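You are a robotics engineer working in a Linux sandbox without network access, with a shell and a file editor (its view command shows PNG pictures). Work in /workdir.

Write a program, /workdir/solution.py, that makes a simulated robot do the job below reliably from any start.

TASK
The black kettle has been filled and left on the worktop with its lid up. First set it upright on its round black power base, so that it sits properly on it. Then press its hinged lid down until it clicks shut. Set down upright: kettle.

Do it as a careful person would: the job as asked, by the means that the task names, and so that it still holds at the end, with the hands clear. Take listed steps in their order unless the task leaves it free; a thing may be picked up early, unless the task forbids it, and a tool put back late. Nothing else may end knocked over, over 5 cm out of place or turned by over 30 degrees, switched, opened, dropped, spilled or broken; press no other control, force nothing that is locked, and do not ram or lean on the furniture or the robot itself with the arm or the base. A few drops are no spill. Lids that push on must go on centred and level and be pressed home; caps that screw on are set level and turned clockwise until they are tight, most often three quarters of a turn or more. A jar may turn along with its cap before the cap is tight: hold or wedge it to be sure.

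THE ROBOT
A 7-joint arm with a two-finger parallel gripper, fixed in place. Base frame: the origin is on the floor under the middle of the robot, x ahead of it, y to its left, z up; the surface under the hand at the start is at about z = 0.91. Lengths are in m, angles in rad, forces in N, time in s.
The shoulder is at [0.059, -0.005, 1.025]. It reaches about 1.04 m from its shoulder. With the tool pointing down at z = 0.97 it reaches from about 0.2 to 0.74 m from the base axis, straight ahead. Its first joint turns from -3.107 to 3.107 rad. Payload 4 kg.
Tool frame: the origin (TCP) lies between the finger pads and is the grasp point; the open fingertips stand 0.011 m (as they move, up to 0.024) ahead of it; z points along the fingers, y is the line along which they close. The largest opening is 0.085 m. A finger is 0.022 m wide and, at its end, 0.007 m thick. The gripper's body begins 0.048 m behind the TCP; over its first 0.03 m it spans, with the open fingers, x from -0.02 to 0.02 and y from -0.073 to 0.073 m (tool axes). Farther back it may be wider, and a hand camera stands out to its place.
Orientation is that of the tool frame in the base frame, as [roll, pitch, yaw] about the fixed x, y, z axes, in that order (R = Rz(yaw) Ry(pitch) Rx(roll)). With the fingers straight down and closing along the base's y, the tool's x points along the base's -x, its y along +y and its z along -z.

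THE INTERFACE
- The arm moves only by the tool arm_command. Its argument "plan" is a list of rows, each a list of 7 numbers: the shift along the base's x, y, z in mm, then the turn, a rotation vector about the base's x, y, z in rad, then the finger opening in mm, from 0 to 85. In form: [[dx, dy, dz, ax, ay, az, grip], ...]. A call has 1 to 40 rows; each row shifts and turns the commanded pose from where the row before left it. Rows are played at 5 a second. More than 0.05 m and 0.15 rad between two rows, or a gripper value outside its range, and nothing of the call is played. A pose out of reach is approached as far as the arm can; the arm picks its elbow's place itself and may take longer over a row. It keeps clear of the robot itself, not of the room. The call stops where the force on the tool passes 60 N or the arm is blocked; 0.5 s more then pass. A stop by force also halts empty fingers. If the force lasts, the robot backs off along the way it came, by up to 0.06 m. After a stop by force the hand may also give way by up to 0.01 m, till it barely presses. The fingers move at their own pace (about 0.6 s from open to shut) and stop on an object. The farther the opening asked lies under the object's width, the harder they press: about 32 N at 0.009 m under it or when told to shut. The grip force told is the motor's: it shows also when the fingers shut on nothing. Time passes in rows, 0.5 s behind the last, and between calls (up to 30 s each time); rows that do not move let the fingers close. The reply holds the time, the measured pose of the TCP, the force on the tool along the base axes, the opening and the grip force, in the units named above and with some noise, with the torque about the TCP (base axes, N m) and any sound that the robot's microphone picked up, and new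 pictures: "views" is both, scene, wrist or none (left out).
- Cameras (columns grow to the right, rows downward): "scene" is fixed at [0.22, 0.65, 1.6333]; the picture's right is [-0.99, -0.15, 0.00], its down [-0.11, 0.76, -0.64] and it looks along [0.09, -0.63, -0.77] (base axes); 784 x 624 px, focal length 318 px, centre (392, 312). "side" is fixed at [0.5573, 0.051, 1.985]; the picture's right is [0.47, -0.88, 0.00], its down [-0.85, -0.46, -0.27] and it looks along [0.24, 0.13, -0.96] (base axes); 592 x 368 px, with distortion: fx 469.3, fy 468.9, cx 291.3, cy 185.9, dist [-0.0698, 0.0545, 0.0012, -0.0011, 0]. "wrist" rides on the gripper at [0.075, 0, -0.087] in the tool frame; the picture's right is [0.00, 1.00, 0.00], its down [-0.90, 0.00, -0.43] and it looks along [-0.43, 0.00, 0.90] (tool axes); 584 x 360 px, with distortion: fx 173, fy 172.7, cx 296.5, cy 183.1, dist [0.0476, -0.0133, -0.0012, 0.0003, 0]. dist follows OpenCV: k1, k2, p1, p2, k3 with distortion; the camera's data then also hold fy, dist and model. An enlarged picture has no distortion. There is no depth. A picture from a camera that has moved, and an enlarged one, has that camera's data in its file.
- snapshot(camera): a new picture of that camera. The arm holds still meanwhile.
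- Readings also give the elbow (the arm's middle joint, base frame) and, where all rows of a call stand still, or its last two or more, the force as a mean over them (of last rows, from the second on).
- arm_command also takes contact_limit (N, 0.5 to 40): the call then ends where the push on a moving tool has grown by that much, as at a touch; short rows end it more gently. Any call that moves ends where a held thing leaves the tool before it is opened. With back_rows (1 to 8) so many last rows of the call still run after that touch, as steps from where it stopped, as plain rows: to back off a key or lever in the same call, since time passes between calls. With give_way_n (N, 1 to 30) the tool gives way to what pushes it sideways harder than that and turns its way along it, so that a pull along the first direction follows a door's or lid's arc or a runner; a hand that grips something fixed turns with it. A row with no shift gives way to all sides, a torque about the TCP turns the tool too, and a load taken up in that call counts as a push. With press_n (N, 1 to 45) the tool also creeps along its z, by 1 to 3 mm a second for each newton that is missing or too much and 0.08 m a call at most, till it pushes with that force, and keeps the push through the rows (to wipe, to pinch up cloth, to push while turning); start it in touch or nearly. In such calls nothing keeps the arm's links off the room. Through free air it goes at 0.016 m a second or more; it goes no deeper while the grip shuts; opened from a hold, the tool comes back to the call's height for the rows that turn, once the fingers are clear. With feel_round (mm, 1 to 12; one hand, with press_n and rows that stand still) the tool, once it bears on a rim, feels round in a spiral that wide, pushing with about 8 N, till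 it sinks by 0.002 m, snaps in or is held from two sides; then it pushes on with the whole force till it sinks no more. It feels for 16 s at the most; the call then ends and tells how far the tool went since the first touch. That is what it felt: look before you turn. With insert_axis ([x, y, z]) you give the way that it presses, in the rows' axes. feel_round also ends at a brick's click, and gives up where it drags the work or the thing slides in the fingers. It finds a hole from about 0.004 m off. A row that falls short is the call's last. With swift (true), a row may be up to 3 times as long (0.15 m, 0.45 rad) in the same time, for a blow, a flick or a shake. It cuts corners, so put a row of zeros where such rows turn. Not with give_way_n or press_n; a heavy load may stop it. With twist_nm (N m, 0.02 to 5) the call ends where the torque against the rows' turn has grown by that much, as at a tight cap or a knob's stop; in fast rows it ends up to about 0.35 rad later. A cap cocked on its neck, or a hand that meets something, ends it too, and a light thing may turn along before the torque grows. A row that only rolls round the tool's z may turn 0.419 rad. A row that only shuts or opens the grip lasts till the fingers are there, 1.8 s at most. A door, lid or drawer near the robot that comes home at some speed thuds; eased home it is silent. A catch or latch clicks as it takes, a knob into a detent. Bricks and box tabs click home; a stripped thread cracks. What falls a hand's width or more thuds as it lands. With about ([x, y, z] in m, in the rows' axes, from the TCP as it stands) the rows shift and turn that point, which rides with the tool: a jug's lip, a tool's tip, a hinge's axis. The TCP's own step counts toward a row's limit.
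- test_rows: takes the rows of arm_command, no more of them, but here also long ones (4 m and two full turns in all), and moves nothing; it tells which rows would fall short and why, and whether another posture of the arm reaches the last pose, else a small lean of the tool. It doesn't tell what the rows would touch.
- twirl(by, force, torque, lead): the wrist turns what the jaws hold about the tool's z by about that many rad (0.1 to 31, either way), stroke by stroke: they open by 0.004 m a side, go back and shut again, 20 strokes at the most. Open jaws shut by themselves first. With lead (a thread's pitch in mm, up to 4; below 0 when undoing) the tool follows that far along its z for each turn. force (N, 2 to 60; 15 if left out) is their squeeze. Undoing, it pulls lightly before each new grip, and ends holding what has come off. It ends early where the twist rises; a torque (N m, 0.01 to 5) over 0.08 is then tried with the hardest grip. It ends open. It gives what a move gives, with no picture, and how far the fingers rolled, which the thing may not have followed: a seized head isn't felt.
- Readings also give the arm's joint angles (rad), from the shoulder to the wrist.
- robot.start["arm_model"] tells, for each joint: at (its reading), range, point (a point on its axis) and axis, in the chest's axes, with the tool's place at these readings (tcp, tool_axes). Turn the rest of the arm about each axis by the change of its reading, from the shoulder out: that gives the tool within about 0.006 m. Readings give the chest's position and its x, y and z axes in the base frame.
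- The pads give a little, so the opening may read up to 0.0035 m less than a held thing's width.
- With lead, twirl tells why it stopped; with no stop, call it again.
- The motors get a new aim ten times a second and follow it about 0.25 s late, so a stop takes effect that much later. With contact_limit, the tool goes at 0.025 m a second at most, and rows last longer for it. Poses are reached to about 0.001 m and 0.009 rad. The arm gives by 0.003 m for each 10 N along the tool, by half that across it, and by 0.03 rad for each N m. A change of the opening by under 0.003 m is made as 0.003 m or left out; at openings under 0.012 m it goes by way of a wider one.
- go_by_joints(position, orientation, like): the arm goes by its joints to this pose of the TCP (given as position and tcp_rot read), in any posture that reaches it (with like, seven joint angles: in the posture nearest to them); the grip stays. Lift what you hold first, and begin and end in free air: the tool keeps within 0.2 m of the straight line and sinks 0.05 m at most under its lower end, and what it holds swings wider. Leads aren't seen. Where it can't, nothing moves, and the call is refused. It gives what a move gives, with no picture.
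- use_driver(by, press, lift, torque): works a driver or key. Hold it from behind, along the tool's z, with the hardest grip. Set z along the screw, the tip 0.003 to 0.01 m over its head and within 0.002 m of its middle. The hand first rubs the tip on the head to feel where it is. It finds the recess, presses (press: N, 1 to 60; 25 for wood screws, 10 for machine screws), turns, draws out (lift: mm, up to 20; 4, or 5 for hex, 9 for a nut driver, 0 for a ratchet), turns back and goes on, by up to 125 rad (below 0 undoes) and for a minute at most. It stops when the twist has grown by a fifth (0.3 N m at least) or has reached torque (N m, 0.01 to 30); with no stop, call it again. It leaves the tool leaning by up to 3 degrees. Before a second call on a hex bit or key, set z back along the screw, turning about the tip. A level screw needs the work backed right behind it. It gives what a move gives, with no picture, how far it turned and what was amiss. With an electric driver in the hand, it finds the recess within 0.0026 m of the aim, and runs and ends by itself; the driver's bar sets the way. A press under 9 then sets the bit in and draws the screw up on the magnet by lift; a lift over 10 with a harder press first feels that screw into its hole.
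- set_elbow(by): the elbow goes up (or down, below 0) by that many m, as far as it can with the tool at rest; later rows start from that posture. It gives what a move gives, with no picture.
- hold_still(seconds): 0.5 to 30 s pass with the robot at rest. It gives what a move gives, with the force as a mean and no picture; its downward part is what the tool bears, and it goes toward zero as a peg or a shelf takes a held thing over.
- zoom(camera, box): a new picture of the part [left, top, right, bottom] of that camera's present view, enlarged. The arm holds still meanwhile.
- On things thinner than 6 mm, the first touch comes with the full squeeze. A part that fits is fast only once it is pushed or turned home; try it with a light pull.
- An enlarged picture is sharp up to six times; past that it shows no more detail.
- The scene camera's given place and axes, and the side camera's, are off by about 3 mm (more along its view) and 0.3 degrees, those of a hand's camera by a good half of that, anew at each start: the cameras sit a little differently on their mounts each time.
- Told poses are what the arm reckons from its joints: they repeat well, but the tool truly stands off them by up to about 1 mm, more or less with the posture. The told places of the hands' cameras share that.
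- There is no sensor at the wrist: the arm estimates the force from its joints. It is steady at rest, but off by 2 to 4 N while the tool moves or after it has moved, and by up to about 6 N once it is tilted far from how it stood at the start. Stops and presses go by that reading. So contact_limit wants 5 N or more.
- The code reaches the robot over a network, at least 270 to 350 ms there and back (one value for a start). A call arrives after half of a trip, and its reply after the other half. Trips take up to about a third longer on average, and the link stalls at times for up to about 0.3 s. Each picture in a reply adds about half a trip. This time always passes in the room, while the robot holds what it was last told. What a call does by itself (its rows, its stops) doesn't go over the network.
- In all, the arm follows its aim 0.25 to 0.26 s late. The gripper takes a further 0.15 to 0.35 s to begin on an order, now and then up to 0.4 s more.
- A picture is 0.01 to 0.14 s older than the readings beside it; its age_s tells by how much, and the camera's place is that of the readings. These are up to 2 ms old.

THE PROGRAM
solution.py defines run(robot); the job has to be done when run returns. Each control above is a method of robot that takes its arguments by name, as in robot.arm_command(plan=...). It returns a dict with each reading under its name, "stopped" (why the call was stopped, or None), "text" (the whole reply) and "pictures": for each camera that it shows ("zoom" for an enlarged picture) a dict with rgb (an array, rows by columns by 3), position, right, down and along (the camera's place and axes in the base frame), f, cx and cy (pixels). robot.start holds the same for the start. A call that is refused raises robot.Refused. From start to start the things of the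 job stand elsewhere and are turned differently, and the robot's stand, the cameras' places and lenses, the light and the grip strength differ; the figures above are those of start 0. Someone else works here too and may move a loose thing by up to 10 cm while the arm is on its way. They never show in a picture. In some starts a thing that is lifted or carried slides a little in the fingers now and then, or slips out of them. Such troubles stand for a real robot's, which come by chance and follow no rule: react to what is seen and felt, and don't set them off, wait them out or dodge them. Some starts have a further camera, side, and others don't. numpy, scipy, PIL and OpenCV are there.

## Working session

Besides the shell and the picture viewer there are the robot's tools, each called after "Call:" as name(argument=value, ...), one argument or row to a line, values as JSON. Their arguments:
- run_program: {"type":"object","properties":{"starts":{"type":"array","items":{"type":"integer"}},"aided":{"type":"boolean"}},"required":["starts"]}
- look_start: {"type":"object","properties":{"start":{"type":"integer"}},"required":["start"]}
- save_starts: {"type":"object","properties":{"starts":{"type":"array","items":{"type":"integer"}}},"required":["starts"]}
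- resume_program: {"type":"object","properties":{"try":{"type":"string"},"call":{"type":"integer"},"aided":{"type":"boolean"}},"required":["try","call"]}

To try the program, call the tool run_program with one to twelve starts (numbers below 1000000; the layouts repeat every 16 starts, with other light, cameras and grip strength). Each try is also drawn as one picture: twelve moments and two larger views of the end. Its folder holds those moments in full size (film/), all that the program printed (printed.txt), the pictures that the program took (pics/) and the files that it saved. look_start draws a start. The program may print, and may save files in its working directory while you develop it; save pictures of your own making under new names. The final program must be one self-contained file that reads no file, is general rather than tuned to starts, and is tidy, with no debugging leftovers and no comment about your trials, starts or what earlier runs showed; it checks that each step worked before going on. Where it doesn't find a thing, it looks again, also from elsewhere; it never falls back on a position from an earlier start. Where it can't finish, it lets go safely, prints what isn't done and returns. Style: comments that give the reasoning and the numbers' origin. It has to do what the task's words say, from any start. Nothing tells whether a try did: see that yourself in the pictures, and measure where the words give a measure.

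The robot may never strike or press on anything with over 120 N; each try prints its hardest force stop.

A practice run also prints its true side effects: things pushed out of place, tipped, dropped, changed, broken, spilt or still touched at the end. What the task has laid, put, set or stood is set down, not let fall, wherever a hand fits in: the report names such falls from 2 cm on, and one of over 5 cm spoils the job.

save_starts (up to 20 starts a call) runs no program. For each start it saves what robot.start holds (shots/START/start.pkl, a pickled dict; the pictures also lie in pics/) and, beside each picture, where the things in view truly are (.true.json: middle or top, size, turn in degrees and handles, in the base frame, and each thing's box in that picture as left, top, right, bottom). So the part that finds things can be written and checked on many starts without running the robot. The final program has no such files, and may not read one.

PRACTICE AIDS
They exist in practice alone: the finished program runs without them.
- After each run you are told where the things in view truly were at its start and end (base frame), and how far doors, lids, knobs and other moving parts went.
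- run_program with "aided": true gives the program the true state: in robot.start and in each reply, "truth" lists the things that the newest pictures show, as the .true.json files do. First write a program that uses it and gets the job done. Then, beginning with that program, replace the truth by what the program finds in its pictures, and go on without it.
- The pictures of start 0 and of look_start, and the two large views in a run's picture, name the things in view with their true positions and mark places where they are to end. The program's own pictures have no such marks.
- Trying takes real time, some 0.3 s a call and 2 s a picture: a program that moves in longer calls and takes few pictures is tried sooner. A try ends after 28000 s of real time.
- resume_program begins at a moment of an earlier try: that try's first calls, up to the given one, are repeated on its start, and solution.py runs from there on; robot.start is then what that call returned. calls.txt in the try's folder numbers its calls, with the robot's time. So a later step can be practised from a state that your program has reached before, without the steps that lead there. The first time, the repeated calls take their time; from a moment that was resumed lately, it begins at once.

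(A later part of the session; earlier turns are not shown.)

```bash
cd /workdir && cat src/f_job.py | head -450
```

```text
# ----------------------------------------------------------------------------------------------------------------------
# The job. Grips are tool poses in the kettle's frame, and openings are in mm.
# ----------------------------------------------------------------------------------------------------------------------

# The filled kettle weighs 14.5 N and so twists its handle with 1.8 N m, too much for the pads' friction. The hand
# therefore comes from the side that has no switch and rolls until the bar lies slantwise between the pads, bearing
# on an upper edge of one and a lower edge of the other. Wedged so, the bar holds the jaws about 44 mm apart.
GRIP_POINT = np.array([0.1255, 0, 0.10])  # the middle of the handle's straight part
BAR_LEAN = deg(1.4)  # by so much that part leans towards the body
LIFT = (GRIP_POINT + 0.003 * aim(deg(-90), deg(30))[:, 2], aim(deg(-90), deg(30), deg(-35)))
LIFT_ENTRY = (LIFT[0], aim(deg(-90), deg(30), deg(-15)))  # rolled less, the bar passes freely between the fingers
ENTRY_GAP, LOOSE_GAP, LIFT_GAP = 47, 49, 39  # no wider than needed, as the inner finger passes close to the body

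# The shut fingertips (24 mm ahead of the TCP) have their lower edge (11 mm down) on the knob of the lid, which rests
# 3 mm ajar. The hand points only slightly down, as there is no room for it upright under the cupboards.
PRESS_AXES = aim(deg(-90), deg(25))
PRESS = (np.array([-0.013, -0.006, 0.228]) + PRESS_AXES @ (0.011, 0, -0.024), PRESS_AXES)

CARRY = RIM + 0.015  # the foot's height on the way: it clears the rim even after a slide, and cannot fall far
SWEEP = RIM + 0.004  # lower than a 6 mm cord on the rim, so that the foot pushes that cord off the seat
FAR = 0.86  # with the base farther out than this, the kettle takes about all the torque that the shoulder has


class Unfinished(Exception):
    """The job cannot go on; the text says why."""


def behind_lid(angle, off):
    """The shut fingertips this far behind the lid when it is open by this angle: 8 cm up it, and beside its knob."""
    axes = aim(deg(-90), deg(20))
    return HINGE + turn([0, angle, 0]) @ (-0.08, 0.025, off) - 0.024 * axes[:, 2], axes


def upright(place, yaw, height):
    """A planned place of the kettle, with its foot this high above the worktop."""
    return Thing([], np.r_[place[:2], TOP + height], turn(yaw * UP))


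def leg(start, end, step=0.02):
    """Upright places from one to another, at the latter's height. The handle never swings round the far side."""
    def from_outward(kettle):
        return (kettle.yaw - bearing(kettle.foot)) % (2 * np.pi)

    spin = from_outward(end) - from_outward(start) + bearing(end.foot) - bearing(start.foot)
    count = int(max(apart(start.foot, end.foot), 0.15 * abs(spin)) / step) + 1  # the hand is 0.15 off the axis
    return [upright(start.foot + s * (end.foot - start.foot), start.yaw + s * spin, end.foot[2] - TOP)
            for s in np.arange(1, count + 1) / count]


class Job:
    """What is known of the scene, and the steps of the job."""

    def __init__(self, robot):
        self.arm = Arm(robot)
        self.kettle = self.base = self.worktop = self.cord = self.kettle_views = None
        self.lid = LID_UP  # the lid's angle, as last seen
        self.hold = None  # while the kettle is held: the tool's pose in its frame
        self.misjudged = 0.0  # by how much the pictures put the held kettle too high
        self.base_place = None  # where the base was when the route was planned
        self.base_gone = False  # whether it has left that place since
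        self.proof = 25  # so many points of its outline (a quarter) must be in view to call it missing
        self.sweep_height = SWEEP
        self.on_base = False
        self.placings = self.corrections = self.presses = 0

    @property
    def sweeping(self):
        """Whether a cord is to be pushed off the seat. Pushing one that is caught would only drag and tip the base."""
        return self.cord is not None and self.cord.loose

    @property
    def cord_caught(self):
        return self.cord is not None and not self.cord.loose

    def work(self):
        """Looks and does the next open step, until the kettle is seen seated and its lid down after a click."""
        self.draw_in()
        for _ in range(12):  # a plain job takes three rounds; the rest are for turning the kettle and for mishaps
            self.look()
            self.on_base = self.seated()
            if not self.on_base and self.liftable(self.kettle):
                self.place()
            elif not self.on_base:
                self.swivel()
            elif self.lid or not self.arm.clicked:
                self.shut_lid()
            else:
                return
        raise Unfinished('too many attempts')

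    # Free moves

    def draw_in(self):
        """Brings the hand up into the free layer, near the robot, where there is no hood above it."""
        arm = self.arm
        inward = 0.33 * level(bearing(arm.tcp))
        if not arm.move((inward + arm.tcp[2] * UP, arm.axes), (inward + HIGH * UP, arm.axes)):
            self.rise()

    def overhead(self, tcp, axes):
        """The pose in the free layer that is most like this one: drawn in, turned outward or flatter as need be."""
        askew = wrap(bearing(axes[:, 2]) - bearing(tcp))
        across = unit(np.cross(axes[:, 2], UP))
        options = [(abs(radius - apart(tcp, 0)) + 0.15 * abs(share * askew) + 0.05 * flatter, radius, share, flatter)
                   for radius in np.arange(0.38, 0.621, 0.02) for share in (0, 0.15, 0.3, 0.5)
                   for flatter in deg([0, 10, 20, 30, 40])]
        for _, radius, share, flatter in sorted(options):
            pose = radius * level(bearing(tcp)) + HIGH * UP, turn(-share * askew * UP) @ turn(flatter * across) @ axes
            if not self.arm.intrusion(*pose) and self.arm.reaches(pose):
                return pose
        raise Unfinished('the arm cannot get above the kettle')

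    def rise(self):
        arm = self.arm
        if arm.tcp[2] < HIGH - 0.02 and not arm.move(self.overhead(arm.tcp, arm.axes)):
            raise Unfinished('the way up is blocked')

    def withdraw(self):
        """Leaves the handle backwards and a little upwards, which keeps the hand off the pans."""
        self.arm.move(backed((self.arm.tcp + 0.035 * UP, self.arm.axes)), speed=0.06)
        self.rise()

    def overlook(self, target, aside=0.0):
        """Points the wrist camera at the target from about 0.3 m short of it, swung aside about the robot's axis."""
        self.rise()
        poses = []
        for farther in (0, 0.06):  # the arm may find no way to a pose close to itself
            distance = np.clip(apart(target, 0) - 0.3, 0.42, 0.62) + farther
            tcp = distance * level(bearing(target) + aside) + HIGH * UP
            sight = target - tcp - 0.1 * UP  # the camera is 0.1 above and 0.05 behind the TCP
            # It looks 25 degrees below the fingers; taking off only 15 leaves the target just above them.
            pitch = np.clip(np.arctan2(-sight[2], apart(sight, 0) + 0.05) - deg(15), deg(25), deg(50))
            poses.append((tcp, aim(bearing(sight), pitch)))
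        if not (any(self.arm.swing(*pose) for pose in poses) or self.arm.move(poses[0])):
            raise Unfinished('the arm cannot get to where it would look from')

    # Looking

    def look(self):
        """Finds kettle and base where they were last seen, or else anywhere in reach."""
        if not (self.kettle and self.find_kettle() and self.find_base()):
            self.survey()
            if not (self.find_kettle() and self.find_base()):
                raise Unfinished('the kettle or its base cannot be made out')

    def survey(self):
        """Looks round, in one direction after another, until both show roughly."""
        grid = plane(np.array([0.3, 0, TOP]), 0.9)
        views = []
        for direction in deg([-10, -55, 35, -100, 80]):
            self.overlook(0.75 * level(direction) + TOP * UP)
            views = views[:-1] + self.arm.views()  # all wrist views so far, and the newest of the scene
            known = self.base if self.base and self.base.support > FOUND else None
            self.kettle = search_kettle(views, grid, self.lid, known)
            self.base = search_base(views, grid, self.kettle)
            self.log('survey')
            if min(self.kettle.support, self.base.support) > (FOUND + CHANCE) / 2:  # a closer look follows
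                return
        raise Unfinished('the kettle or its base is nowhere in sight')

    def find_kettle(self):
        """Looks closely at the kettle and its lid, from up to three sides."""
        middle = self.kettle.foot + 0.13 * UP
        grid = plane(np.r_[middle[:2], TOP], 0.15)  # someone may have moved it by 0.1
        for aside in (0, 0.35, -0.35):
            self.overlook(middle, aside)
            views = self.arm.views(middle, 0.3)
            up, down = (search_kettle(views, grid, lid, self.base, self.kettle) for lid in (LID_UP, 0.0))
            self.log('find', up.support, up.top_support, down.support)
            # A raised lid may show faintly against the tiles, so the fit of the whole has a say as well.
            is_up = up.top_support + 2 * (up.support - down.support) > 0.12
            kettle, lid = (up, LID_UP) if is_up else (down, 0.0)
            if kettle.support > FOUND:
                self.kettle, self.lid, self.kettle_views = kettle, lid, views
                self.arm.clicked &= not is_up  # whatever clicked, it wasn't the lid's catch
                self.log('kettle')
                return True
        return False

    def find_base(self):
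        """Looks closely at the base and what is round it, from up to three sides."""
        arm = self.arm
        # Under the kettle it shows as a narrow ring; the hand then stands aside, not to hide it from the scene camera.
        for aside in (0.3, 0, -0.3) if apart(self.kettle.foot, self.base.foot) < OVERLAP else (0, -0.3, 0.3):
            self.overlook(self.base.foot, aside)
            kettle, wide = self.kettle, arm.views()
            base, cord = search_base(wide, plane(self.base.foot, 0.15), kettle), self.cord
            if apart(kettle.foot, base.foot) < OVERLAP:
                # Fitted together, the two share the cameras' errors, and the one's offset from the other is exact.
                views = arm.views((kettle.foot + base.foot) / 2 + 0.12 * UP, 0.24) + self.kettle_views
                pairs = [(kettle.copy(), guess) for guess in (base, self.base.copy())]
                for pair in pairs:
                    fit(pair, [RAISED, LYING], views, reaches=NARROW)
                kettle, base = max(pairs, key=lambda pair: pair[0].support + pair[1].support)
            else:
                views = arm.views(base.foot, 0.14)
                fit([base], [LYING], views, [kettle])
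                cord = cord_on_seat(views[0], base, kettle) if views else None
            if base.support > FOUND:
                self.kettle, self.base, self.cord = kettle, base, cord
                self.worktop = Worktop(wide + wide[:1], base, kettle)  # the wrist view is nearer, and votes twice
                self.log('base')
                return True
            self.log('no base', base.support)
        return False

    def seated(self):
        """Whether the kettle sits in the seat. With an edge on the 6 mm rim or on the cord, it leans by 2.2 degrees
        or more; with the lid down, its outline tells the lean less well. If the cord is caught, or it leans even after
        a second placing, what lies under it cannot be cleared, and the middle of the seat is the best there is."""
        lean = 6 if self.cord_caught or self.placings > 1 else 1.5 if self.lid else 2.8
        return apart(self.kettle.foot, self.base.foot) < IN_SEAT and self.kettle.tilt < deg(lean)

    # Getting to the kettle

    def liftable(self, kettle):
        """Whether the arm can reach the lifting grip on a kettle that stands so, and leave it again."""
        grasp = kettle.pose(LIFT)
        return self.arm.reaches(grasp, backed(grasp))

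    def get_ready(self, pose, opening, elbow_out=0.0):
        """Comes down just short of a pose at the kettle, and makes sure from there that the kettle hasn't moved."""
        arm, kettle = self.arm, self.kettle
        ready = backed(kettle.pose(pose))
        self.rise()
        above = self.overhead(*ready)
        if not (arm.swing(*above, elbow_out) or arm.swing(*above) or arm.move(above) and arm.at(*above)):
            raise Unfinished('the arm cannot get above the kettle')
        if not arm.move(ready, grip=opening, contact_limit=15):  # moving and tilting put the reading off by 4 + 6 N
            return False
        seen = kettle.copy()
        skews = refit(seen, arm.views(kettle.foot + 0.13 * UP, 0.2), self.base)
        if seen.support < FOUND or apart(seen.foot, kettle.foot) > 0.015:  # more than the earlier look can be off
            self.log('moved', seen.support, (seen.foot - kettle.foot) * 1000)
            return False
        kettle.foot, kettle.axes, kettle.support = seen.foot, seen.axes, seen.support
        # From so near, the wrist camera places the kettle to a millimetre or two, and that aligns the scene camera.
        arm.scene_skew, arm.scene_error = arm.scene_skew + skews[-1], 0.002
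        self.log('ready')
        return True

    def approach(self, grasp, opening, elbow_out=0.0):
        """Slides the open fingers round the handle. Where they touch something, they come back."""
        arm, kettle = self.arm, self.kettle
        if not self.get_ready(grasp, opening, elbow_out):
            return False
        # 8 N is twice the reading's error in motion, and about what it takes to slide the kettle.
        if arm.move(backed(kettle.pose(grasp), 0.05), rest=0) and arm.move(kettle.pose(grasp), contact_limit=8):
            return True
        arm.move(backed(kettle.pose(grasp)))
        return False

    # Turning the kettle on the worktop, where its handle points so that the lifting grip is out of reach

    def plan_swivel(self):
        """A plain grip on the bar, and the places through which it can drag the kettle round, as far as needed or
        as one grip reaches."""
        kettle = self.kettle
        pivot = kettle.foot - 0.02 * level(kettle.yaw)  # dragged by its handle, it turns about a point past its axis

        def swung(angle):
            return upright(pivot + 0.02 * level(kettle.yaw + angle), kettle.yaw + angle, kettle.foot[2] - TOP)

        angles = np.arange(0, 2 * np.pi, deg(5)) - (kettle.yaw - bearing(kettle.foot)) % (2 * np.pi)
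        margin = ndimage.distance_transform_edt([self.liftable(swung(angle)) for angle in angles])
        if not margin.any():
            raise Unfinished('the kettle stands out of reach')
        goal = min(angles[margin >= min(5, margin.max())], key=abs)  # 25 degrees inside what can be lifted
        way = [swung(angle) for angle in np.linspace(0, goal, int(abs(goal) / deg(8)) + 2)]
        plans = []
        for side, pitch in product(deg(np.arange(-90, 101, 10)), deg([25, 40, 50])):
            axes = turn([0, -BAR_LEAN, 0]) @ aim(np.pi + side, pitch)
            grasp = GRIP_POINT - 0.006 * axes[:, 2], axes
            poses = self.arm.in_reach(place.pose(grasp) for place in way)
            if len(poses) > 1:
                # Turn far, with fingers that point away from the robot and keep clear of the kettle's body.
                short = abs(goal) * (len(way) - len(poses)) / (len(way) - 1)
                askew = max(abs(wrap(bearing(axes[:, 2]) - bearing(kettle.foot))) for _, axes in poses)
                cost = 3 * short + askew + 2 * max(0, abs(side) - deg(70)) + abs(pitch - deg(40))
                plans.append((cost, grasp, way[1:len(poses)]))
        if not plans:
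            raise Unfinished('the handle points where the arm cannot reach it')
        return min(plans, key=lambda plan: plan[0])[1:]

    def swivel(self):
        """Pinches the bar, which a gap of its own width confirms, and drags the kettle round by it."""
        arm, kettle = self.arm, self.kettle
        grasp, way = self.plan_swivel()
        self.log('swivel', np.degrees(wrap(way[-1].yaw - kettle.yaw)))
        planned = kettle.foot
        if not self.approach(grasp, 42):  # 10 mm to spare on either side of the 22 mm bar
            return
        arm.set_grip(15)
        if abs(arm.gap - 2 * BAR) < 0.005:
            poses = [place.pose(grasp) for place in way]
            arm.move(*[(tcp + kettle.foot - planned, axes) for tcp, axes in poses], speed=0.1)
            kettle.foot, kettle.axes = way[-1].foot, way[-1].axes  # where the next look begins
        self.log('swivelled')
        arm.set_grip(42)
        self.withdraw()

    # Setting the kettle on its base

    def plan_route(self):
        """The stops on the way: a gate clear of the base, a point 6 cm short of its middle, and its middle.

        A cord across the seat runs from front to back, so the foot then comes in low from one side and pushes it
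        off. It hooks towards the back first, to clear the cord's far part. On the last stretch it turns by 25
        degrees, which rolls slack towards the cord's fixed end; a taut cord would drag the light base round."""
        base, arm, outward = self.base, self.arm, bearing(self.base.foot)
        height, twist = (self.sweep_height, deg(25)) if self.sweeping else (CARRY, 0.0)
        plans = []
        for yaw in outward + deg(np.arange(80, 151, 5)):  # the handle on the left, so the hand points outward
            goal = upright(base.foot, yaw, height)
            if not (self.liftable(goal) and arm.reaches(goal.pose(behind_lid(LID_UP, 0.045)), goal.pose(PRESS))):
                continue
            for entry, bend in product(deg(np.arange(90, 221, 10)), deg([0, -25, 25, -50, 50])):
                side = np.sign(wrap(entry + bend))
                if twist and max(side * angle % (2 * np.pi) for angle in (entry, entry + bend)) > deg(152):
                    continue  # from the front, the foot would meet the cord end on
                via = upright(base.foot + 0.06 * level(outward + entry + bend), yaw + side * twist, height)
                gate = upright(via.foot + 0.15 * level(outward + entry), via.yaw, CARRY)
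                if not arm.reaches(via.pose(LIFT), gate.pose(LIFT)):
                    continue
                # Other things being equal: a straight way in, with the handle in the middle of its range.
                cost = 1e-3 * (yaw + side * twist / 2 - outward - deg(115)) ** 2 + 1e-4 * bend ** 2
                stops = [gate, via, goal]
                cost += self.crowding(stops)
                if twist:
                    hook = outward + side * deg(57 if apart(base.foot, 0) < FAR else 90)  # not outward if far
                    stops.insert(2, upright(base.foot + 0.024 * level(hook), via.yaw, height))
                plans.append((cost, stops))
        if not plans:
            raise Unfinished('the base stands out of reach')
        return min(plans, key=lambda plan: plan[0])[1]

    def crowding(self, stops):
        """The cost of a route for passing within 4 cm of other things, and for not keeping to one side of a cord."""
        way = [place for start, end in zip([self.kettle, *stops], stops) for place in leg(start, end, 0.04)]
        extent = np.vstack([ring(FOOT, 0, 16), 0.125 * level(deg(-60)),  # the foot and the switch,
                            [(0.137, 0, 0), (0.16, -0.02, 0), (0.18, 0.06, 0), (0.16, 0.12, 0)]])  # handle and hand
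        room = self.worktop.clearance(np.array([place.foot + extent @ place.axes.T for place in way]))
        cost = 0.1 * (np.clip(0.04 - room, 0, 0.08) ** 2).sum()
        if self.sweeping:
            aside = np.array([place.foot - self.cord.point for place in way[-6:-2]]) @ self.cord.across
            cost += 2 * min((np.maximum(0.055 - sign * aside, 0) ** 2).mean() for sign in (-1, 1))
        return cost

    @property
    def holding(self):
        """Whether the bar is wedged: otherwise the jaws reach the opening asked, and press on nothing."""
        return self.hold is not None and self.arm.reading['grip_force'] > 6 and self.arm.gap > LIFT_GAP / 1000

    def follow(self):
        """Moves the kettle's known place along with the hand."""
        self.kettle.axes = self.arm.axes @ self.hold[1].T
        self.kettle.foot = self.arm.tcp - self.kettle.axes @ self.hold[0]

    def check_hold(self):
        """Sees how the kettle hangs in the fingers now and where the base is. False if it is unsafe to go on.

        A push of 3 N at its foot makes it lean by several degrees. The scene camera misses a lean along its line of
        sight; the wrist camera, close to the top of the handle, doesn't."""
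        kettle, base, arm = self.kettle, self.base, self.arm
        self.follow()
        if not self.holding:
            self.log('lost')
            return False
        wrist = arm.view('wrist')
        scene = arm.view('scene', (kettle.foot + base.foot) / 2 + 0.12 * UP, 0.2 + apart(kettle.foot, base.foot) / 3)
        # The bar stays between the pads. Two guesses: the kettle hangs as it did, or has slid down and swung.
        pinch = arm.tcp + arm.axes @ LIFT[1].T @ (GRIP_POINT - LIFT[0])
        pivot = np.array([GRIP_POINT[0], 0, self.hold[0][2]])
        swings = [turn(angle * UP) @ kettle.axes for angle in deg([0, *range(-30, 31, 2)])]
        as_before, *swung = (Thing(kettle.parts, pinch - axes @ pivot, axes) for axes in swings)
        slipped = best_match(wrist + scene, swung, box([0], [0], np.arange(-0.03, 0.007, 0.003)), 0.003)
        as_before.pivot = slipped.pivot = pivot
        seen = best_fit([as_before, slipped], HELD, wrist + scene, reaches=NARROW[1:])
        if seen.support > FOUND:
            kettle.foot, kettle.axes = seen.foot - self.misjudged * UP, seen.axes
            self.hold = (arm.tcp - kettle.foot) @ kettle.axes, kettle.axes.T @ arm.axes
            self.check_base(scene)
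        self.log('hold', seen=seen)
        # After 3 cm of sliding the pads near the bend of the handle; swung far, the body nears the hand.
        firm = self.hold[0][2] - LIFT[0][2] < 0.03 and np.linalg.norm(turn_between(LIFT[1], self.hold[1])) < deg(35)
        return seen.support > CHANCE and firm and not self.base_gone

    def check_base(self, views):
        """Follows the base while the kettle nears it, and notes whether it has gone."""
        kettle, base = self.kettle, self.base
        seen = best_fit([base.copy()], NUDGED, views, [kettle])
        should_show, covered = seen.seen > self.proof, apart(kettle.foot, base.foot) < FOOT
        if covered and should_show and seen.support < FOUND:  # a taut cord can jerk it farther than the fit reaches
            guesses = [Thing(base.parts, base.foot + shift, base.axes) for shift in ring(0.018, 0, 6)]
            seen = best_fit(guesses, NUDGED, views, [kettle])
        if seen.support > FOUND:
            base.foot = seen.foot
        self.log('~base', seen.support, seen.seen)
        missing = should_show and seen.support < CHANCE and not covered  # half under the kettle, it may lie in shade
        self.base_gone = missing or apart(base.foot, self.base_place) > 0.035  # it may be pushed by 5 cm at most

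    def carry(self, goal, hop):
        """Carries the kettle to the goal, upright, with a check after each hop of so many 2 cm steps."""
        arm, kettle, height = self.arm, self.kettle, goal.foot[2] - TOP
        way = leg(kettle, goal)
        for part in np.array_split(way, -(-len(way) // hop)):
            # A slide is made good on the move; a large one, or one that would take the foot against the rim, first.
            grazing = (abs(apart(kettle.foot, self.base.foot) - OVERLAP) < 0.03
                       and kettle.foot[2] - FOOT * kettle.tilt < TOP + RIM)
            if grazing or goal.foot[2] - kettle.foot[2] > 0.008 or kettle.tilt > deg(4):
                arm.move(upright(kettle.foot, kettle.yaw, height).pose(self.hold), speed=0.03, rest=3)
                if not self.check_hold():
                    return False
            places = upright(kettle.foot, kettle.yaw, height), *part
            if apart(self.base.foot, 0) > FAR:
                arm.lower_elbow()
            arm.move(*[place.pose(self.hold) for place in places], speed=0.04, rest=3)  # slowly, for the water
            if not self.check_hold():
                return False
        return True

    def with_base(self, stop):
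        """A stop of the route, shifted as far as the base has been since the route was planned."""
        return upright(stop.foot + self.base.foot - self.base_place, stop.yaw, stop.foot[2] - TOP)

    def bring_over_seat(self, stops):
        """Carries the kettle by way of the stops to just above the middle of the seat."""
        kettle, base = self.kettle, self.base
        hop, near = (1, 0.006) if self.sweeping else (2, 0.003)  # a cord pushes back, and can drag the base
        if not all(self.carry(self.with_base(stop), hop) for stop in stops):
            return False
        for _ in range(2):
            centred = apart(kettle.foot, base.foot) <= near and kettle.tilt <= deg(1)
            if not (centred or self.carry(upright(base.foot, kettle.yaw, SWEEP), 2)):
                return False
        return True

    def place(self):
        """Lifts the kettle and sets it on the base or, if anything is amiss, down where it stands safely."""
        arm, kettle, base = self.arm, self.kettle, self.base
        if self.base_gone and apart(base.foot, self.base_place) > 0.02:
            self.sweep_height += 0.004  # the foot may have pushed it there
        elif self.base_gone:
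            self.proof += 20  # it was there all the time, and the same shadow would hide it again
        gate, *inward = self.plan_route()
        self.log('route', *[np.r_[(k.foot - base.foot)[:2] * 1000, np.degrees(k.yaw)].astype(int) for k in (gate, *inward[:-1])], self.sweeping, self.cord_caught)
        self.base_place, self.base_gone = base.foot, False
        # A near miss is made good on the spot, twice at most, which keeps a cord pushed aside. If it is over 4 cm off,
```

```bash
cd /workdir && sed -n 450,560p src/f_job.py; cat dev/final.sh dev/build.sh; diff src_v9/f_job.py src/f_job.py | head -200
```

```text
        # A near miss is made good on the spot, twice at most, which keeps a cord pushed aside. If it is over 4 cm off,
        # or leans although it is centred, the kettle is taken off first, to get a view of the seat.
        misplaced = apart(kettle.foot, base.foot) < OVERLAP
        near_miss = 0.005 < apart(kettle.foot, base.foot) < 0.04 and self.corrections < 2
        self.corrections = self.corrections + 1 if near_miss else 0
        elbow_out = deg(55) if apart(base.foot, 0) > FAR else 0.0  # that shares the load among the shoulder's joints
        if not self.approach(LIFT_ENTRY, ENTRY_GAP, elbow_out):
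            return
        start = upright(kettle.foot, kettle.yaw, SWEEP if near_miss else CARRY)
        arm.move(kettle.pose(LIFT), grip=LOOSE_GAP, rest=3, speed=0.1)
        arm.set_grip(LIFT_GAP)
        self.hold, self.misjudged, standing = LIFT, 0.0, kettle.foot
        if self.check_hold():  # it still stands, so its true height is known
            self.misjudged = np.clip(kettle.foot[2] - standing[2], -0.005, 0.005)  # more is no error of a mount
        arm.shift(start.foot - standing, speed=0.02, rest=3)
        if near_miss:
            arrived = self.check_hold() and self.bring_over_seat([])
        else:
            arrived = self.check_hold() and self.carry(gate, 3) and not misplaced and self.bring_over_seat(inward)
            self.placings += arrived
        if self.holding and not arrived:
            # Half over the base it would tip off the rim. If the base has gone, only the place it came from is sure.
            away = apart(kettle.foot, base.foot)
            stops = [self.with_base(gate)] if away < OVERLAP and (away > 0.05 or self.base_gone) else []
            for stop in stops + ([start] if self.base_gone and not misplaced else []):
                arm.move(*[place.pose(self.hold) for place in leg(kettle, stop)], speed=0.04)
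                self.follow()
        self.put_down()

    def put_down(self):
        """Lowers the kettle until most of its weight is off the hand, frees the bar and leaves."""
        arm = self.arm
        if self.holding:
            arm.shift(-0.06 * UP, speed=0.01, contact_limit=9)
        self.follow()
        self.log('down')
        self.hold = None
        arm.set_grip(min(85, max(LOOSE_GAP, 1000 * arm.gap + 4)))  # changes under 3 mm may be left out
        unrolled = arm.tcp, arm.axes @ LIFT[1].T @ LIFT_ENTRY[1]
        if not arm.move(unrolled, speed=0.1, grip=ENTRY_GAP):  # it stops once if it feels the bar leave the pads
            arm.move(unrolled, speed=0.1)
        self.withdraw()

    # Shutting the lid

    def shut_lid(self):
        """Tips the lid over if it is up, and presses its knob straight down until it clicks."""
        arm, kettle = self.arm, self.kettle
        if self.presses == 3:
            raise Unfinished('the lid does not click shut')
        start = behind_lid(LID_UP, 0.045) if self.lid else (PRESS[0] + 0.05 * UP, PRESS[1])
        if not self.get_ready(start, 0):
            return
        self.presses += 1
        knob, axes = kettle.pose(PRESS)
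        arm.move(kettle.pose(start), speed=0.1)
        if self.lid:  # the fingers follow its arc; below about 70 degrees it sinks by its own weight, onto its catch
            arc = [kettle.pose(behind_lid(angle, 0.022)) for angle in deg([82, 70, 60, 50, 40, 30])]
            arm.move(*arc, speed=0.03, contact_limit=10)
        self.log('pushed')
        arm.move((knob + 0.015 * UP, axes), speed=0.05, rest=3)
        arm.shift(-0.03 * UP, speed=0.01, contact_limit=6)
        for push in (10, 15, 21, 28, 36, 45):  # a catch takes up to 40 N
            if arm.clicked or arm.tcp[2] < knob[2] - 0.03:  # lower than that, the fingers have missed the lid
                break
            arm.move(rest=10, press_n=push, insert_axis=[0, 0, -1])
            self.log('press', push, (arm.tcp[2] - knob[2]) * 1000, arm.reading['force'], arm.clicked)
        for _ in range(6):  # the arm's aim lies up to 5 cm under the knob by now, so go by the measured height
            if arm.tcp[2] < knob[2] + 0.02:
                arm.shift(0.02 * UP, speed=0.05)
        arm.move(backed((arm.tcp, arm.axes), 0.2))

    def let_go(self):
        """Sets down what is held and takes the hand away, as far as that is possible."""
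        with suppress(Unfinished, self.arm.robot.Refused):
            if self.hold is not None:
                self.put_down()
            elif self.arm.tcp[2] < HIGH - 0.02:
                self.withdraw()


def run(robot):
    job = Job(robot)
    try:
        job.work()
    except (Unfinished, robot.Refused) as why:
        job.let_go()
        undone = 'pressing the lid shut' if job.on_base else 'setting the kettle on its base and pressing its lid shut'
        print(f'Not done: {undone} ({why}).')
        return
    if job.kettle.tilt < deg(2.8) and not job.cord_caught:
        print('Done: the kettle sits on its base, and its lid has clicked shut.')
    else:
        cause = '' if job.cord is None else '; the cord could not be cleared off the seat'
        print('Not quite done: the kettle is in the middle of its base and its lid has clicked shut, but it leans by '
              f'{np.degrees(job.kettle.tilt):.0f} degrees{cause}.')
cd /workdir; cat src/[a-f]_*.py | grep -v '^ *self\.log(' > solution.py; python3 -c "import solution"; awk 'length>120{print "long: "FNR}' solution.py; python3 -m pyflakes solution.py 2>&1 | head; wc -l solution.py
cd /workdir; cat src/[a-f]_*.py dev/hook.py $1 > solution.py; python3 -c "import solution"
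59a60
>         self.misjudged = 0.0  # by how much the pictures put the held kettle too high
65c66
<         self.placings = self.presses = 0
---
>         self.placings = self.corrections = self.presses = 0
361c362,365
<         """Sees how the kettle hangs in the fingers now and where the base is. False if it is unsafe to go on."""
---
>         """Sees how the kettle hangs in the fingers now and where the base is. False if it is unsafe to go on.
> 
>         A push of 3 N at its foot makes it lean by several degrees. The scene camera misses a lean along its line of
>         sight; the wrist camera, close to the top of the handle, doesn't."""
367c371,372
<         views = arm.view('scene', (kettle.foot + base.foot) / 2 + 0.12 * UP, 0.2 + apart(kettle.foot, base.foot) / 3)
---
>         wrist = arm.view('wrist')
>         scene = arm.view('scene', (kettle.foot + base.foot) / 2 + 0.12 * UP, 0.2 + apart(kettle.foot, base.foot) / 3)
373c378
<         slipped = best_match(views, swung, box([0], [0], np.arange(-0.03, 0.007, 0.003)), 0.003)
---
>         slipped = best_match(wrist + scene, swung, box([0], [0], np.arange(-0.03, 0.007, 0.003)), 0.003)
375c380
<         seen = best_fit([as_before, slipped], HELD, views, reaches=NARROW[1:])
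---
>         seen = best_fit([as_before, slipped], HELD, wrist + scene, reaches=NARROW[1:])
377c382
<             kettle.foot, kettle.axes = seen.foot, seen.axes
---
>             kettle.foot, kettle.axes = seen.foot - self.misjudged * UP, seen.axes
379,386c384,385
<         nudged = best_fit([base.copy()], NUDGED, views, [kettle])
<         if nudged.support > FOUND:
<             base.foot = nudged.foot
<         # The base is missing if its outline should show and doesn't, but not once the kettle is half over it and
<         # shades it. It may be pushed by 5 cm at most.
<         unseen = seen.support > FOUND and nudged.support < CHANCE and nudged.seen > self.proof
<         self.base_gone = unseen and apart(kettle.foot, base.foot) > FOOT or apart(base.foot, self.base_place) > 0.035
<         self.log('hold', seen=seen, nudged=nudged)
---
>             self.check_base(scene)
>         self.log('hold', seen=seen)
390a390,403
>     def check_base(self, views):
>         """Follows the base while the kettle nears it, and notes whether it has gone."""
>         kettle, base = self.kettle, self.base
>         seen = best_fit([base.copy()], NUDGED, views, [kettle])
>         should_show, covered = seen.seen > self.proof, apart(kettle.foot, base.foot) < FOOT
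>         if covered and should_show and seen.support < FOUND:  # a taut cord can jerk it farther than the fit reaches
>             guesses = [Thing(base.parts, base.foot + shift, base.axes) for shift in ring(0.018, 0, 6)]
>             seen = best_fit(guesses, NUDGED, views, [kettle])
>         if seen.support > FOUND:
>             base.foot = seen.foot
>         self.log('~base', seen.support, seen.seen)
>         missing = should_show and seen.support < CHANCE and not covered  # half under the kettle, it may lie in shade
>         self.base_gone = missing or apart(base.foot, self.base_place) > 0.035  # it may be pushed by 5 cm at most
> 
403a417,418
>             if apart(self.base.foot, 0) > FAR:
>                 arm.lower_elbow()
414c429
<         """Carries the kettle from the gate to just above the middle of the seat."""
---
>         """Carries the kettle by way of the stops to just above the middle of the seat."""
435c450,454
<         misplaced = apart(kettle.foot, base.foot) < OVERLAP  # then it is first taken off, to get a view of the seat
---
>         # A near miss is made good on the spot, twice at most, which keeps a cord pushed aside. If it is over 4 cm off,
>         # or leans although it is centred, the kettle is taken off first, to get a view of the seat.
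>         misplaced = apart(kettle.foot, base.foot) < OVERLAP
>         near_miss = 0.005 < apart(kettle.foot, base.foot) < 0.04 and self.corrections < 2
>         self.corrections = self.corrections + 1 if near_miss else 0
439c458
<         start = upright(kettle.foot, kettle.yaw, CARRY)
---
>         start = upright(kettle.foot, kettle.yaw, SWEEP if near_miss else CARRY)
442,446c461,470
<         self.hold = LIFT
<         arm.shift(start.foot - kettle.foot, speed=0.02, rest=3)
<         if self.check_hold() and self.carry(gate, 3) and not misplaced and self.bring_over_seat(inward):
<             self.placings += 1
<         elif self.holding:
---
>         self.hold, self.misjudged, standing = LIFT, 0.0, kettle.foot
>         if self.check_hold():  # it still stands, so its true height is known
>             self.misjudged = np.clip(kettle.foot[2] - standing[2], -0.005, 0.005)  # more is no error of a mount
>         arm.shift(start.foot - standing, speed=0.02, rest=3)
>         if near_miss:
>             arrived = self.check_hold() and self.bring_over_seat([])
>         else:
>             arrived = self.check_hold() and self.carry(gate, 3) and not misplaced and self.bring_over_seat(inward)
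>             self.placings += arrived
>         if self.holding and not arrived:
```

```bash
cd /workdir && cat src/a_geom.py src/b_shapes.py src/c_view.py
```

```text
"""Sets the filled kettle on its power base, then presses its lid shut.

The program goes round one loop: look, do the step that is still open, look again. So every step is checked, and a
kettle that has slipped or a thing that someone has moved needs no more than another round.

Seeing: the outlines of the kettle and its base are fitted to the wrist and scene pictures together.
Carrying: the handle is wedged slantwise between the pads. The kettle travels under 4 cm above the worktop, so that
it cannot fall far, and in short hops, with a look at it and at the base after each.
Shutting: the shut fingers tip the lid over, then press its knob, harder and harder, until the click is heard.

Lengths are in m, angles in rad and places in the robot's base frame, unless a comment says otherwise.
"""
from collections import namedtuple
from contextlib import suppress
from itertools import product

import cv2
import numpy as np
from scipy import ndimage
from scipy.linalg import block_diag
from scipy.optimize import least_squares
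from scipy.spatial.transform import Rotation

# ----------------------------------------------------------------------------------------------------------------------
# Geometry
# ----------------------------------------------------------------------------------------------------------------------

UP = np.array([0.0, 0.0, 1.0])
TOP = 0.91  # height of the worktop, from the task
deg = np.radians


def unit(v):
    return v / np.linalg.norm(v, axis=-1, keepdims=True)


def level(angle):
    """The level unit vector at this angle from x."""
    return np.stack([np.cos(angle), np.sin(angle), np.zeros_like(angle)], -1)


def bearing(v):
    """The angle of a vector from x, seen from above."""
    return np.arctan2(v[..., 1], v[..., 0])


def apart(a, b):
    """The distance of two points, seen from above; apart(a, 0) is that from the robot's axis."""
    return np.linalg.norm((a - b)[..., :2], axis=-1)


def wrap(angle):
    return (angle + np.pi) % (2 * np.pi) - np.pi


def turn(vector):
    """The matrix of a rotation vector."""
    return Rotation.from_rotvec(vector).as_matrix()


def turn_between(start, end):
    """The rotation vector that takes one set of axes to another."""
    return Rotation.from_matrix(end @ start.T).as_rotvec()


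def ring(radius, height, n=40):
    return radius * level(np.arange(n) * 2 * np.pi / n) + height * UP


def box(xs, ys, zs):
    return np.array([[x, y, z] for x in xs for y in ys for z in zs], float)


def plane(middle, half, step=0.01):
    """A square, level grid of points."""
    span = np.arange(-half, half + step / 2, step)
    return middle + np.stack(np.meshgrid(span, span, [0.0], indexing='ij'), -1)[:, :, 0]


BALL = np.vstack([ring(np.cos(e), np.sin(e), 8) for e in (-1.2, -0.6, 0, 0.6, 1.2)])  # points on a unit sphere


# ----------------------------------------------------------------------------------------------------------------------
# Shapes: lists of convex parts, each given by its corners. The sizes of the kettle and its base are triangulated from
# pictures of them. The kettle's frame has its origin in the middle of the foot and its x towards the handle.
# ----------------------------------------------------------------------------------------------------------------------

FOOT = 0.078  # radius of the kettle's foot
HANDLE = np.array([(60, 178), (80, 181), (98, 180), (114, 172), (121, 158), (125, 113),
                   (126, 71), (119, 53), (104, 43), (74, 38)]) / 1000  # the handle's middle line, as x and z
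BAR = 0.011  # radius of the handle's round bar
HINGE = np.array([0.0615, 0, 0.199])
LID_UP = deg(82)
RIM, SEAT = 0.023, 0.017  # the base is a shallow dish: heights of its rim and of its floor
IN_SEAT = 0.011  # the foot has 6 mm of play in the seat, and the rim's slope guides it in from 5 mm farther off
OVERLAP = 0.17  # with their middles nearer than this, the foot reaches over the base (radius 0.09)


def kettle_parts(lid):
    """The kettle with its lid open by this angle; the figures are in mm."""
    body = np.vstack([ring(r, z) for r, z in ((76, 0), (78, 4), (78, 16), (60.5, 191), (57, 196))])
    spout = np.vstack([box([x], (-y, y), [z]) for x, y, z in ((-75, 4, 199), (-52, 25, 198), (-64, 5, 165))])
    switch = box((97, 125), (-11.5, 11.5), (20, 25)) @ turn(deg(-60) * UP).T
    plate = np.vstack([ring(58, 198.5), ring(58, 201), [(-13, 0, 213)]])
    plate[:, 0] = np.maximum(plate[:, 0], -42)  # the lid is cut off straight at the spout
    knob = np.vstack([ring(11, 217, 16), ring(11, 225, 16)]) + (-13, 0, 0)
    hoops = [ring(BAR, 0, 16) @ turn([0, np.arctan2(dx, dz), 0]).T + (x, 0, z)
             for (x, z), (dx, dz) in zip(HANDLE, np.gradient(HANDLE, axis=0))]
    return ([p / 1000 for p in (body, spout, switch)]
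            + [(p / 1000 - HINGE) @ turn([0, lid, 0]).T + HINGE for p in (plate, knob)]
            + [np.vstack(pair) for pair in zip(hoops, hoops[1:])])


def base_parts():
    return [np.vstack([ring(r, z, 48) for r, z in ((0.09, 0), (0.09, 0.012), (0.0885, RIM))])]


def hand_parts(gap):
    """The hand in the tool frame; the figures are in mm, from the robot's description and its outline in pictures."""
    g = 1000 * gap
    tip = 24.5 - 13.5 * (g / 85) ** 2.6  # the fingertips advance from 11 to 24 mm as they shut
    parts = []
    for side in (-1, 1):
        pad = np.vstack([box((-11, 11), (g / 2, g / 2 + 7), [tip]),
                         box((-11, 11), (g / 2, g / 2 + 13), (tip - 7, tip - 38))])
        link = np.vstack([box((-w, w), [y], [z]) for w, y, z in (
            (19, g / 2, tip - 40), (13, g / 2 + 13, tip - 36), (13, g / 2 + 29, tip - 48),
            (13, 62 + g / 12, -60 - 0.3 * g), (13, 40, -95), (19, 6, -80))])
        parts += [pad * [1, side, 1], link * [1, side, 1]]
    palm = np.vstack([box((-20, 20), (-20, 20), [-48]), box((-30, 30), (-42, 42), (-80, -105))])
    camera = np.vstack([box((64, 97), (-13, 13), (-112, -82)), box([30], (-8, 8), (-126, -114))])
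    housings = box((-54, -30), (-22, 22), (-122, -82)), box((30, 76), (-46, 46), (-170, -135))
    wrist = np.vstack([ring(42, -100, 12), ring(42, -260, 12)])
    return [p / 1000 for p in (*parts, palm, camera, *housings, wrist)]


class Thing:
    """A shape at a place, and how well the last fit bore that place out."""

    def __init__(self, parts, foot, axes):
        self.parts, self.foot, self.axes = parts, np.array(foot, float), axes
        self.pivot = np.zeros(3)  # the point, in its own frame, that a fit turns it about
        self.seen = 0  # how many points of its outline were in view
        self.support = 0.0  # the share of them that lay on an edge in the pictures
        self.top_support = 0.0  # the same for the points that only a raised lid has

    def copy(self):
        return Thing(self.parts, self.foot, self.axes)

    def placed(self):
        return [p @ self.axes.T + self.foot for p in self.parts]

    def pose(self, local):
        """A tool pose (TCP, axes) in the thing's frame, brought into the base frame."""
        return self.foot + self.axes @ local[0], self.axes @ local[1]

    @property
    def yaw(self):
        return bearing(self.axes[:, 0])

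    @property
    def tilt(self):
        return np.arccos(min(1.0, self.axes[2, 2]))


# ----------------------------------------------------------------------------------------------------------------------
# Fitting outlines to pictures
# ----------------------------------------------------------------------------------------------------------------------

# How far the fit may move a thing: standard deviations of the shifts along, and the turns about, x, y and z.
STANDING = (0.05, 0.05, 1e-4, 1e-4, 1e-4, 0.5)  # the kettle on the worktop
RAISED = (0.02, 0.02, 0.003, 0.04, 0.04, 0.2)  # the kettle on the base, where it may lean
HELD = (0.002, 0.002, 0.008, 0.05, 0.05, 0.15)  # in the fingers it can slide down the bar, lean, and swing about it
LYING = (0.05, 0.05, 1e-4, 1e-4, 1e-4, 1e-4)  # the round base
NUDGED = (0.008, 0.008, *LYING[2:])  # the base, whose place was known a moment ago

# How far from the outline each round of the fit looks for an edge. The narrow search keeps the kettle's foot from
# being drawn to the base's rim, which is 12 mm farther out.
WIDE = (0.012, 0.012, 0.008, 0.006, 0.004, 0.003, 0.003)
NARROW = (0.008, 0.006, 0.005, 0.004, 0.003, 0.003)

# Shadows and dark things behind it hide part of an outline, so a right fit has a support of 0.4 to 0.7 only;
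# stray edges give a wrong one up to about 0.2.
FOUND, CHANCE = 0.3, 0.2


class View:
    """A picture without distortion, with the robot's own parts blanked out (as NaN)."""

    def __init__(self, picture, mount_error=0.0, robot_parts=()):
        self.eye = np.array(picture['position'], float)
        self.axes = np.array([picture['right'], picture['down'], picture['along']], float)
        self.f = picture['f']
        self.centre = np.array([picture['cx'], picture['cy']], float) - 0.5  # pixels' middles at whole numbers
        self.mount_error = mount_error  # by how much the line of sight may be off
        self.rgb = np.ascontiguousarray(picture['rgb'])
        hidden = np.zeros(self.rgb.shape[:2], np.uint8)
        if 'dist' in picture:
            (cx, cy), f = self.centre, self.f
            lens, ideal = (np.array([[f, 0, cx], [0, fy, cy], [0, 0, 1]]) for fy in (picture.get('fy', f), f))
            self.rgb = cv2.undistort(self.rgb, lens, np.array(picture['dist'], float), None, ideal)
            hidden[ndimage.binary_opening(self.rgb.max(2) == 0, np.ones((3, 3)))] = 1  # the empty margin that leaves
        for part in robot_parts:
            if self.depth(part).max() > 0.01:
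                self.paint(hidden, part)
        # In logarithms, a step is the same under any light and colour cast; the 10 damps the grain in the dark.
        self.shades = np.log(cv2.GaussianBlur(self.rgb.astype(np.float32), (0, 0), 0.9) + 10)
        self.shades[cv2.dilate(hidden, np.ones((5, 5), np.uint8)) > 0] = np.nan
        # Kettle and base are dark and neutral, worktop and tiles lighter and warm: 0.7 brightness + 1.3 red over blue.
        self.tone = self.shades @ np.float32([2.0, 0.0, -1.3])

    def depth(self, points):
        return (points - self.eye) @ self.axes[2]

    def project(self, points):
        local = (points - self.eye) @ self.axes.T
        return self.centre + self.f * local[..., :2] / np.maximum(local[..., 2:], 0.005)

    def paint(self, mask, part):
        cv2.fillConvexPoly(mask, cv2.convexHull(self.project(part).astype(np.int32)), 1)

    def hides(self, thing, points):
        """Whether the thing, with 8 mm added for the error of its place and for blur, covers each of the points."""
        mask = np.zeros(self.tone.shape, np.uint8)
        for part in thing.placed():
            self.paint(mask, (part[:, None] + 0.008 * BALL).reshape(-1, 3))
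        return self.sample(self.project(points), np.float32(mask)) > 0

    def sample(self, pixels, image=None):
        image = self.tone if image is None else image
        values = ndimage.map_coordinates(image, pixels.reshape(-1, 2).T[::-1], order=1, cval=np.nan)
        return values.reshape(pixels.shape[:-1])


def outline(view, things, spacing=0.005):
    """Points along the things' joint outline, its outward normals in the picture, and whose each point is."""
    hulls, found = [], []
    for index, thing in enumerate(things):
        for part in thing.placed():
            part = part[view.depth(part) > 0.01]
            if len(part) < 4:
                continue
            pixels = view.project(part)
            a = cv2.convexHull(pixels.astype(np.float32), returnPoints=False)[:, 0]
            b = np.roll(a, -1)
            normal = unit((pixels[b] - pixels[a]) @ [[0, -1], [1, 0]] + 1e-9)
            hulls.append((normal, (normal * pixels[a]).sum(1)))
            length = np.linalg.norm(pixels[b] - pixels[a], axis=1) * view.depth(part[a]) / view.f
            ends = np.r_[0, np.cumsum(length)]
            at = np.arange(spacing / 2, ends[-1], spacing)
            edge = np.searchsorted(ends, at) - 1
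            share = ((at - ends[edge]) / length[edge])[:, None]
            found.append(np.column_stack([part[a[edge]] * (1 - share) + part[b[edge]] * share,
                                          normal[edge], np.full(len(edge), index)]))
    if not found:
        return np.zeros((0, 3)), np.zeros((0, 2)), np.zeros(0, int)
    found = np.vstack(found)
    points, normals = found[:, :3], found[:, 3:5]
    # Black on black shows no edge: a point counts only if 2 mm beyond it lies neither another part nor the robot.
    outside = view.project(points) + normals * (0.002 * view.f / view.depth(points))[:, None]
    keep = np.isfinite(view.sample(outside))
    for normal, offset in hulls:
        keep &= (outside @ normal.T - offset).max(1) > 0
    return points[keep], normals[keep], found[keep, 5].astype(int)


def find_edges(view, points, normals, reach):
    """How far along its normal the picture's edge lies from each point, and how clear that edge is (0 to 1)."""
    scale = view.f / view.depth(points)
    steps = np.linspace(-reach, reach, 25)
    half = np.maximum(1.0, scale * max(0.0008, reach / 10))[:, None, None] * normals[:, None]
    along = (0.0015 * scale)[:, None, None] * (normals @ [[0, 1], [-1, 0]])[:, None]
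    line = view.project(points)[:, None] + (scale[:, None] * steps)[..., None] * normals[:, None]
    rise = sum(view.sample(line + half + k * along) - view.sample(line - half + k * along) for k in (-1, 0, 1)) / 3
    rise = np.nan_to_num(np.maximum(rise, -0.4 * rise))  # a fall counts less: it needs a gleam or a darker background
    peak = (rise[:, 1:-1] >= rise[:, :-2]) & (rise[:, 1:-1] > rise[:, 2:])
    best = 1 + (peak * rise[:, 1:-1] * np.exp(-(steps[1:-1] / reach) ** 2)).argmax(1)  # near peaks are preferred
    before, at, after = (rise[np.arange(len(best)), best + k] for k in (-1, 0, 1))
    vertex = np.clip(0.5 * (after - before) / (2 * at - before - after + 1e-6), -0.5, 0.5)  # of the parabola
    clarity = np.clip((at - 0.04) / 0.2, 0, 1)  # a step of 4 % is mere grain, one of a quarter a sure edge
    return steps[best] + (steps[1] - steps[0]) * vertex, peak.any(1) * clarity


def edge_equations(view, things, others, reach):
    """For each outline point: how six moves of each thing and two of the camera shift it; then the shift it needs,
    its edge's clarity, whose point it is and its height."""
    points, normals, owner = outline(view, [*things, *others])
    points, normals, owner = (a[owner < len(things)] for a in (points, normals, owner))
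    slope = ((view.project(points) - view.centre) * normals).sum(1) / view.f
    outward = np.column_stack([normals, -slope]) @ view.axes
    levers = [np.cross(points - thing.foot - thing.axes @ thing.pivot, outward) for thing in things]
    by_things = np.hstack([(owner == i)[:, None] * np.hstack([outward, lever]) for i, lever in enumerate(levers)])
    by_camera = normals * view.depth(points)[:, None]
    return by_things, by_camera, *find_edges(view, points, normals, reach), owner, points[:, 2]


def fit(things, slack, views, others=(), reaches=WIDE):
    """Moves the things until their outlines lie on edges in all views, and sets their support. The others only hide
    them. Each camera's line of sight may give way by its mount's error; how far it did is returned."""
    if not views:
        return np.zeros((1, 2))
    n = 6 * len(things)
    sigma = np.r_[np.ravel(slack), np.repeat([view.mount_error for view in views], 2)]
    moved = np.zeros(len(sigma))
    for reach in reaches:
        equations = []
        for view, skew in zip(views, moved[n:].reshape(-1, 2)):
            centre, view.centre = view.centre, view.centre + view.f * skew
            equations.append(edge_equations(view, things, others, reach))
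            view.centre = centre
        by_things, by_camera, *rest = zip(*equations)
        rows = np.hstack([np.vstack(by_things), block_diag(*by_camera)])
        errors, clarity, owners, heights = map(np.concatenate, rest)
        # Least squares, reweighted so that stray edges drop out. Neighbouring points err alike, so each is trusted
        # to 3 mm only.
        step = np.zeros(len(sigma))
        for width in (reach, reach / 2, reach / 3, reach / 3):
            weighted = rows.T * clarity / (1 + ((errors - rows @ step) / width) ** 2) ** 2 / 0.003 ** 2
            step = np.linalg.solve(weighted @ rows + np.diag(sigma ** -2.0), weighted @ errors - moved / sigma ** 2)
        moved += step
        for thing, (shift, spin) in zip(things, step[:n].reshape(-1, 2, 3)):
            pivot = thing.foot + thing.axes @ thing.pivot + shift
            thing.axes = turn(spin) @ thing.axes
            thing.foot = pivot - thing.axes @ thing.pivot
    agree = clarity * np.exp(-((errors - rows @ step) / 0.0015) ** 2)  # 1.5 mm: how true the shapes are
    for i, thing in enumerate(things):
        own = owners == i
        top = own & (heights > thing.foot[2] + 0.235)  # 1 cm above the knob of a shut lid
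        thing.seen = own.sum()
        thing.support = agree[own].sum() / (own.sum() + 10)  # the added counts keep a few points from proving much
        thing.top_support = agree[top].sum() / (top.sum() + 3)
    return moved[n:].reshape(-1, 2)


def best_fit(guesses, slack, views, others=(), **how):
    for guess in guesses:
        fit([guess], [slack], views, others, **how)
    return max(guesses, key=lambda guess: guess.support)
```

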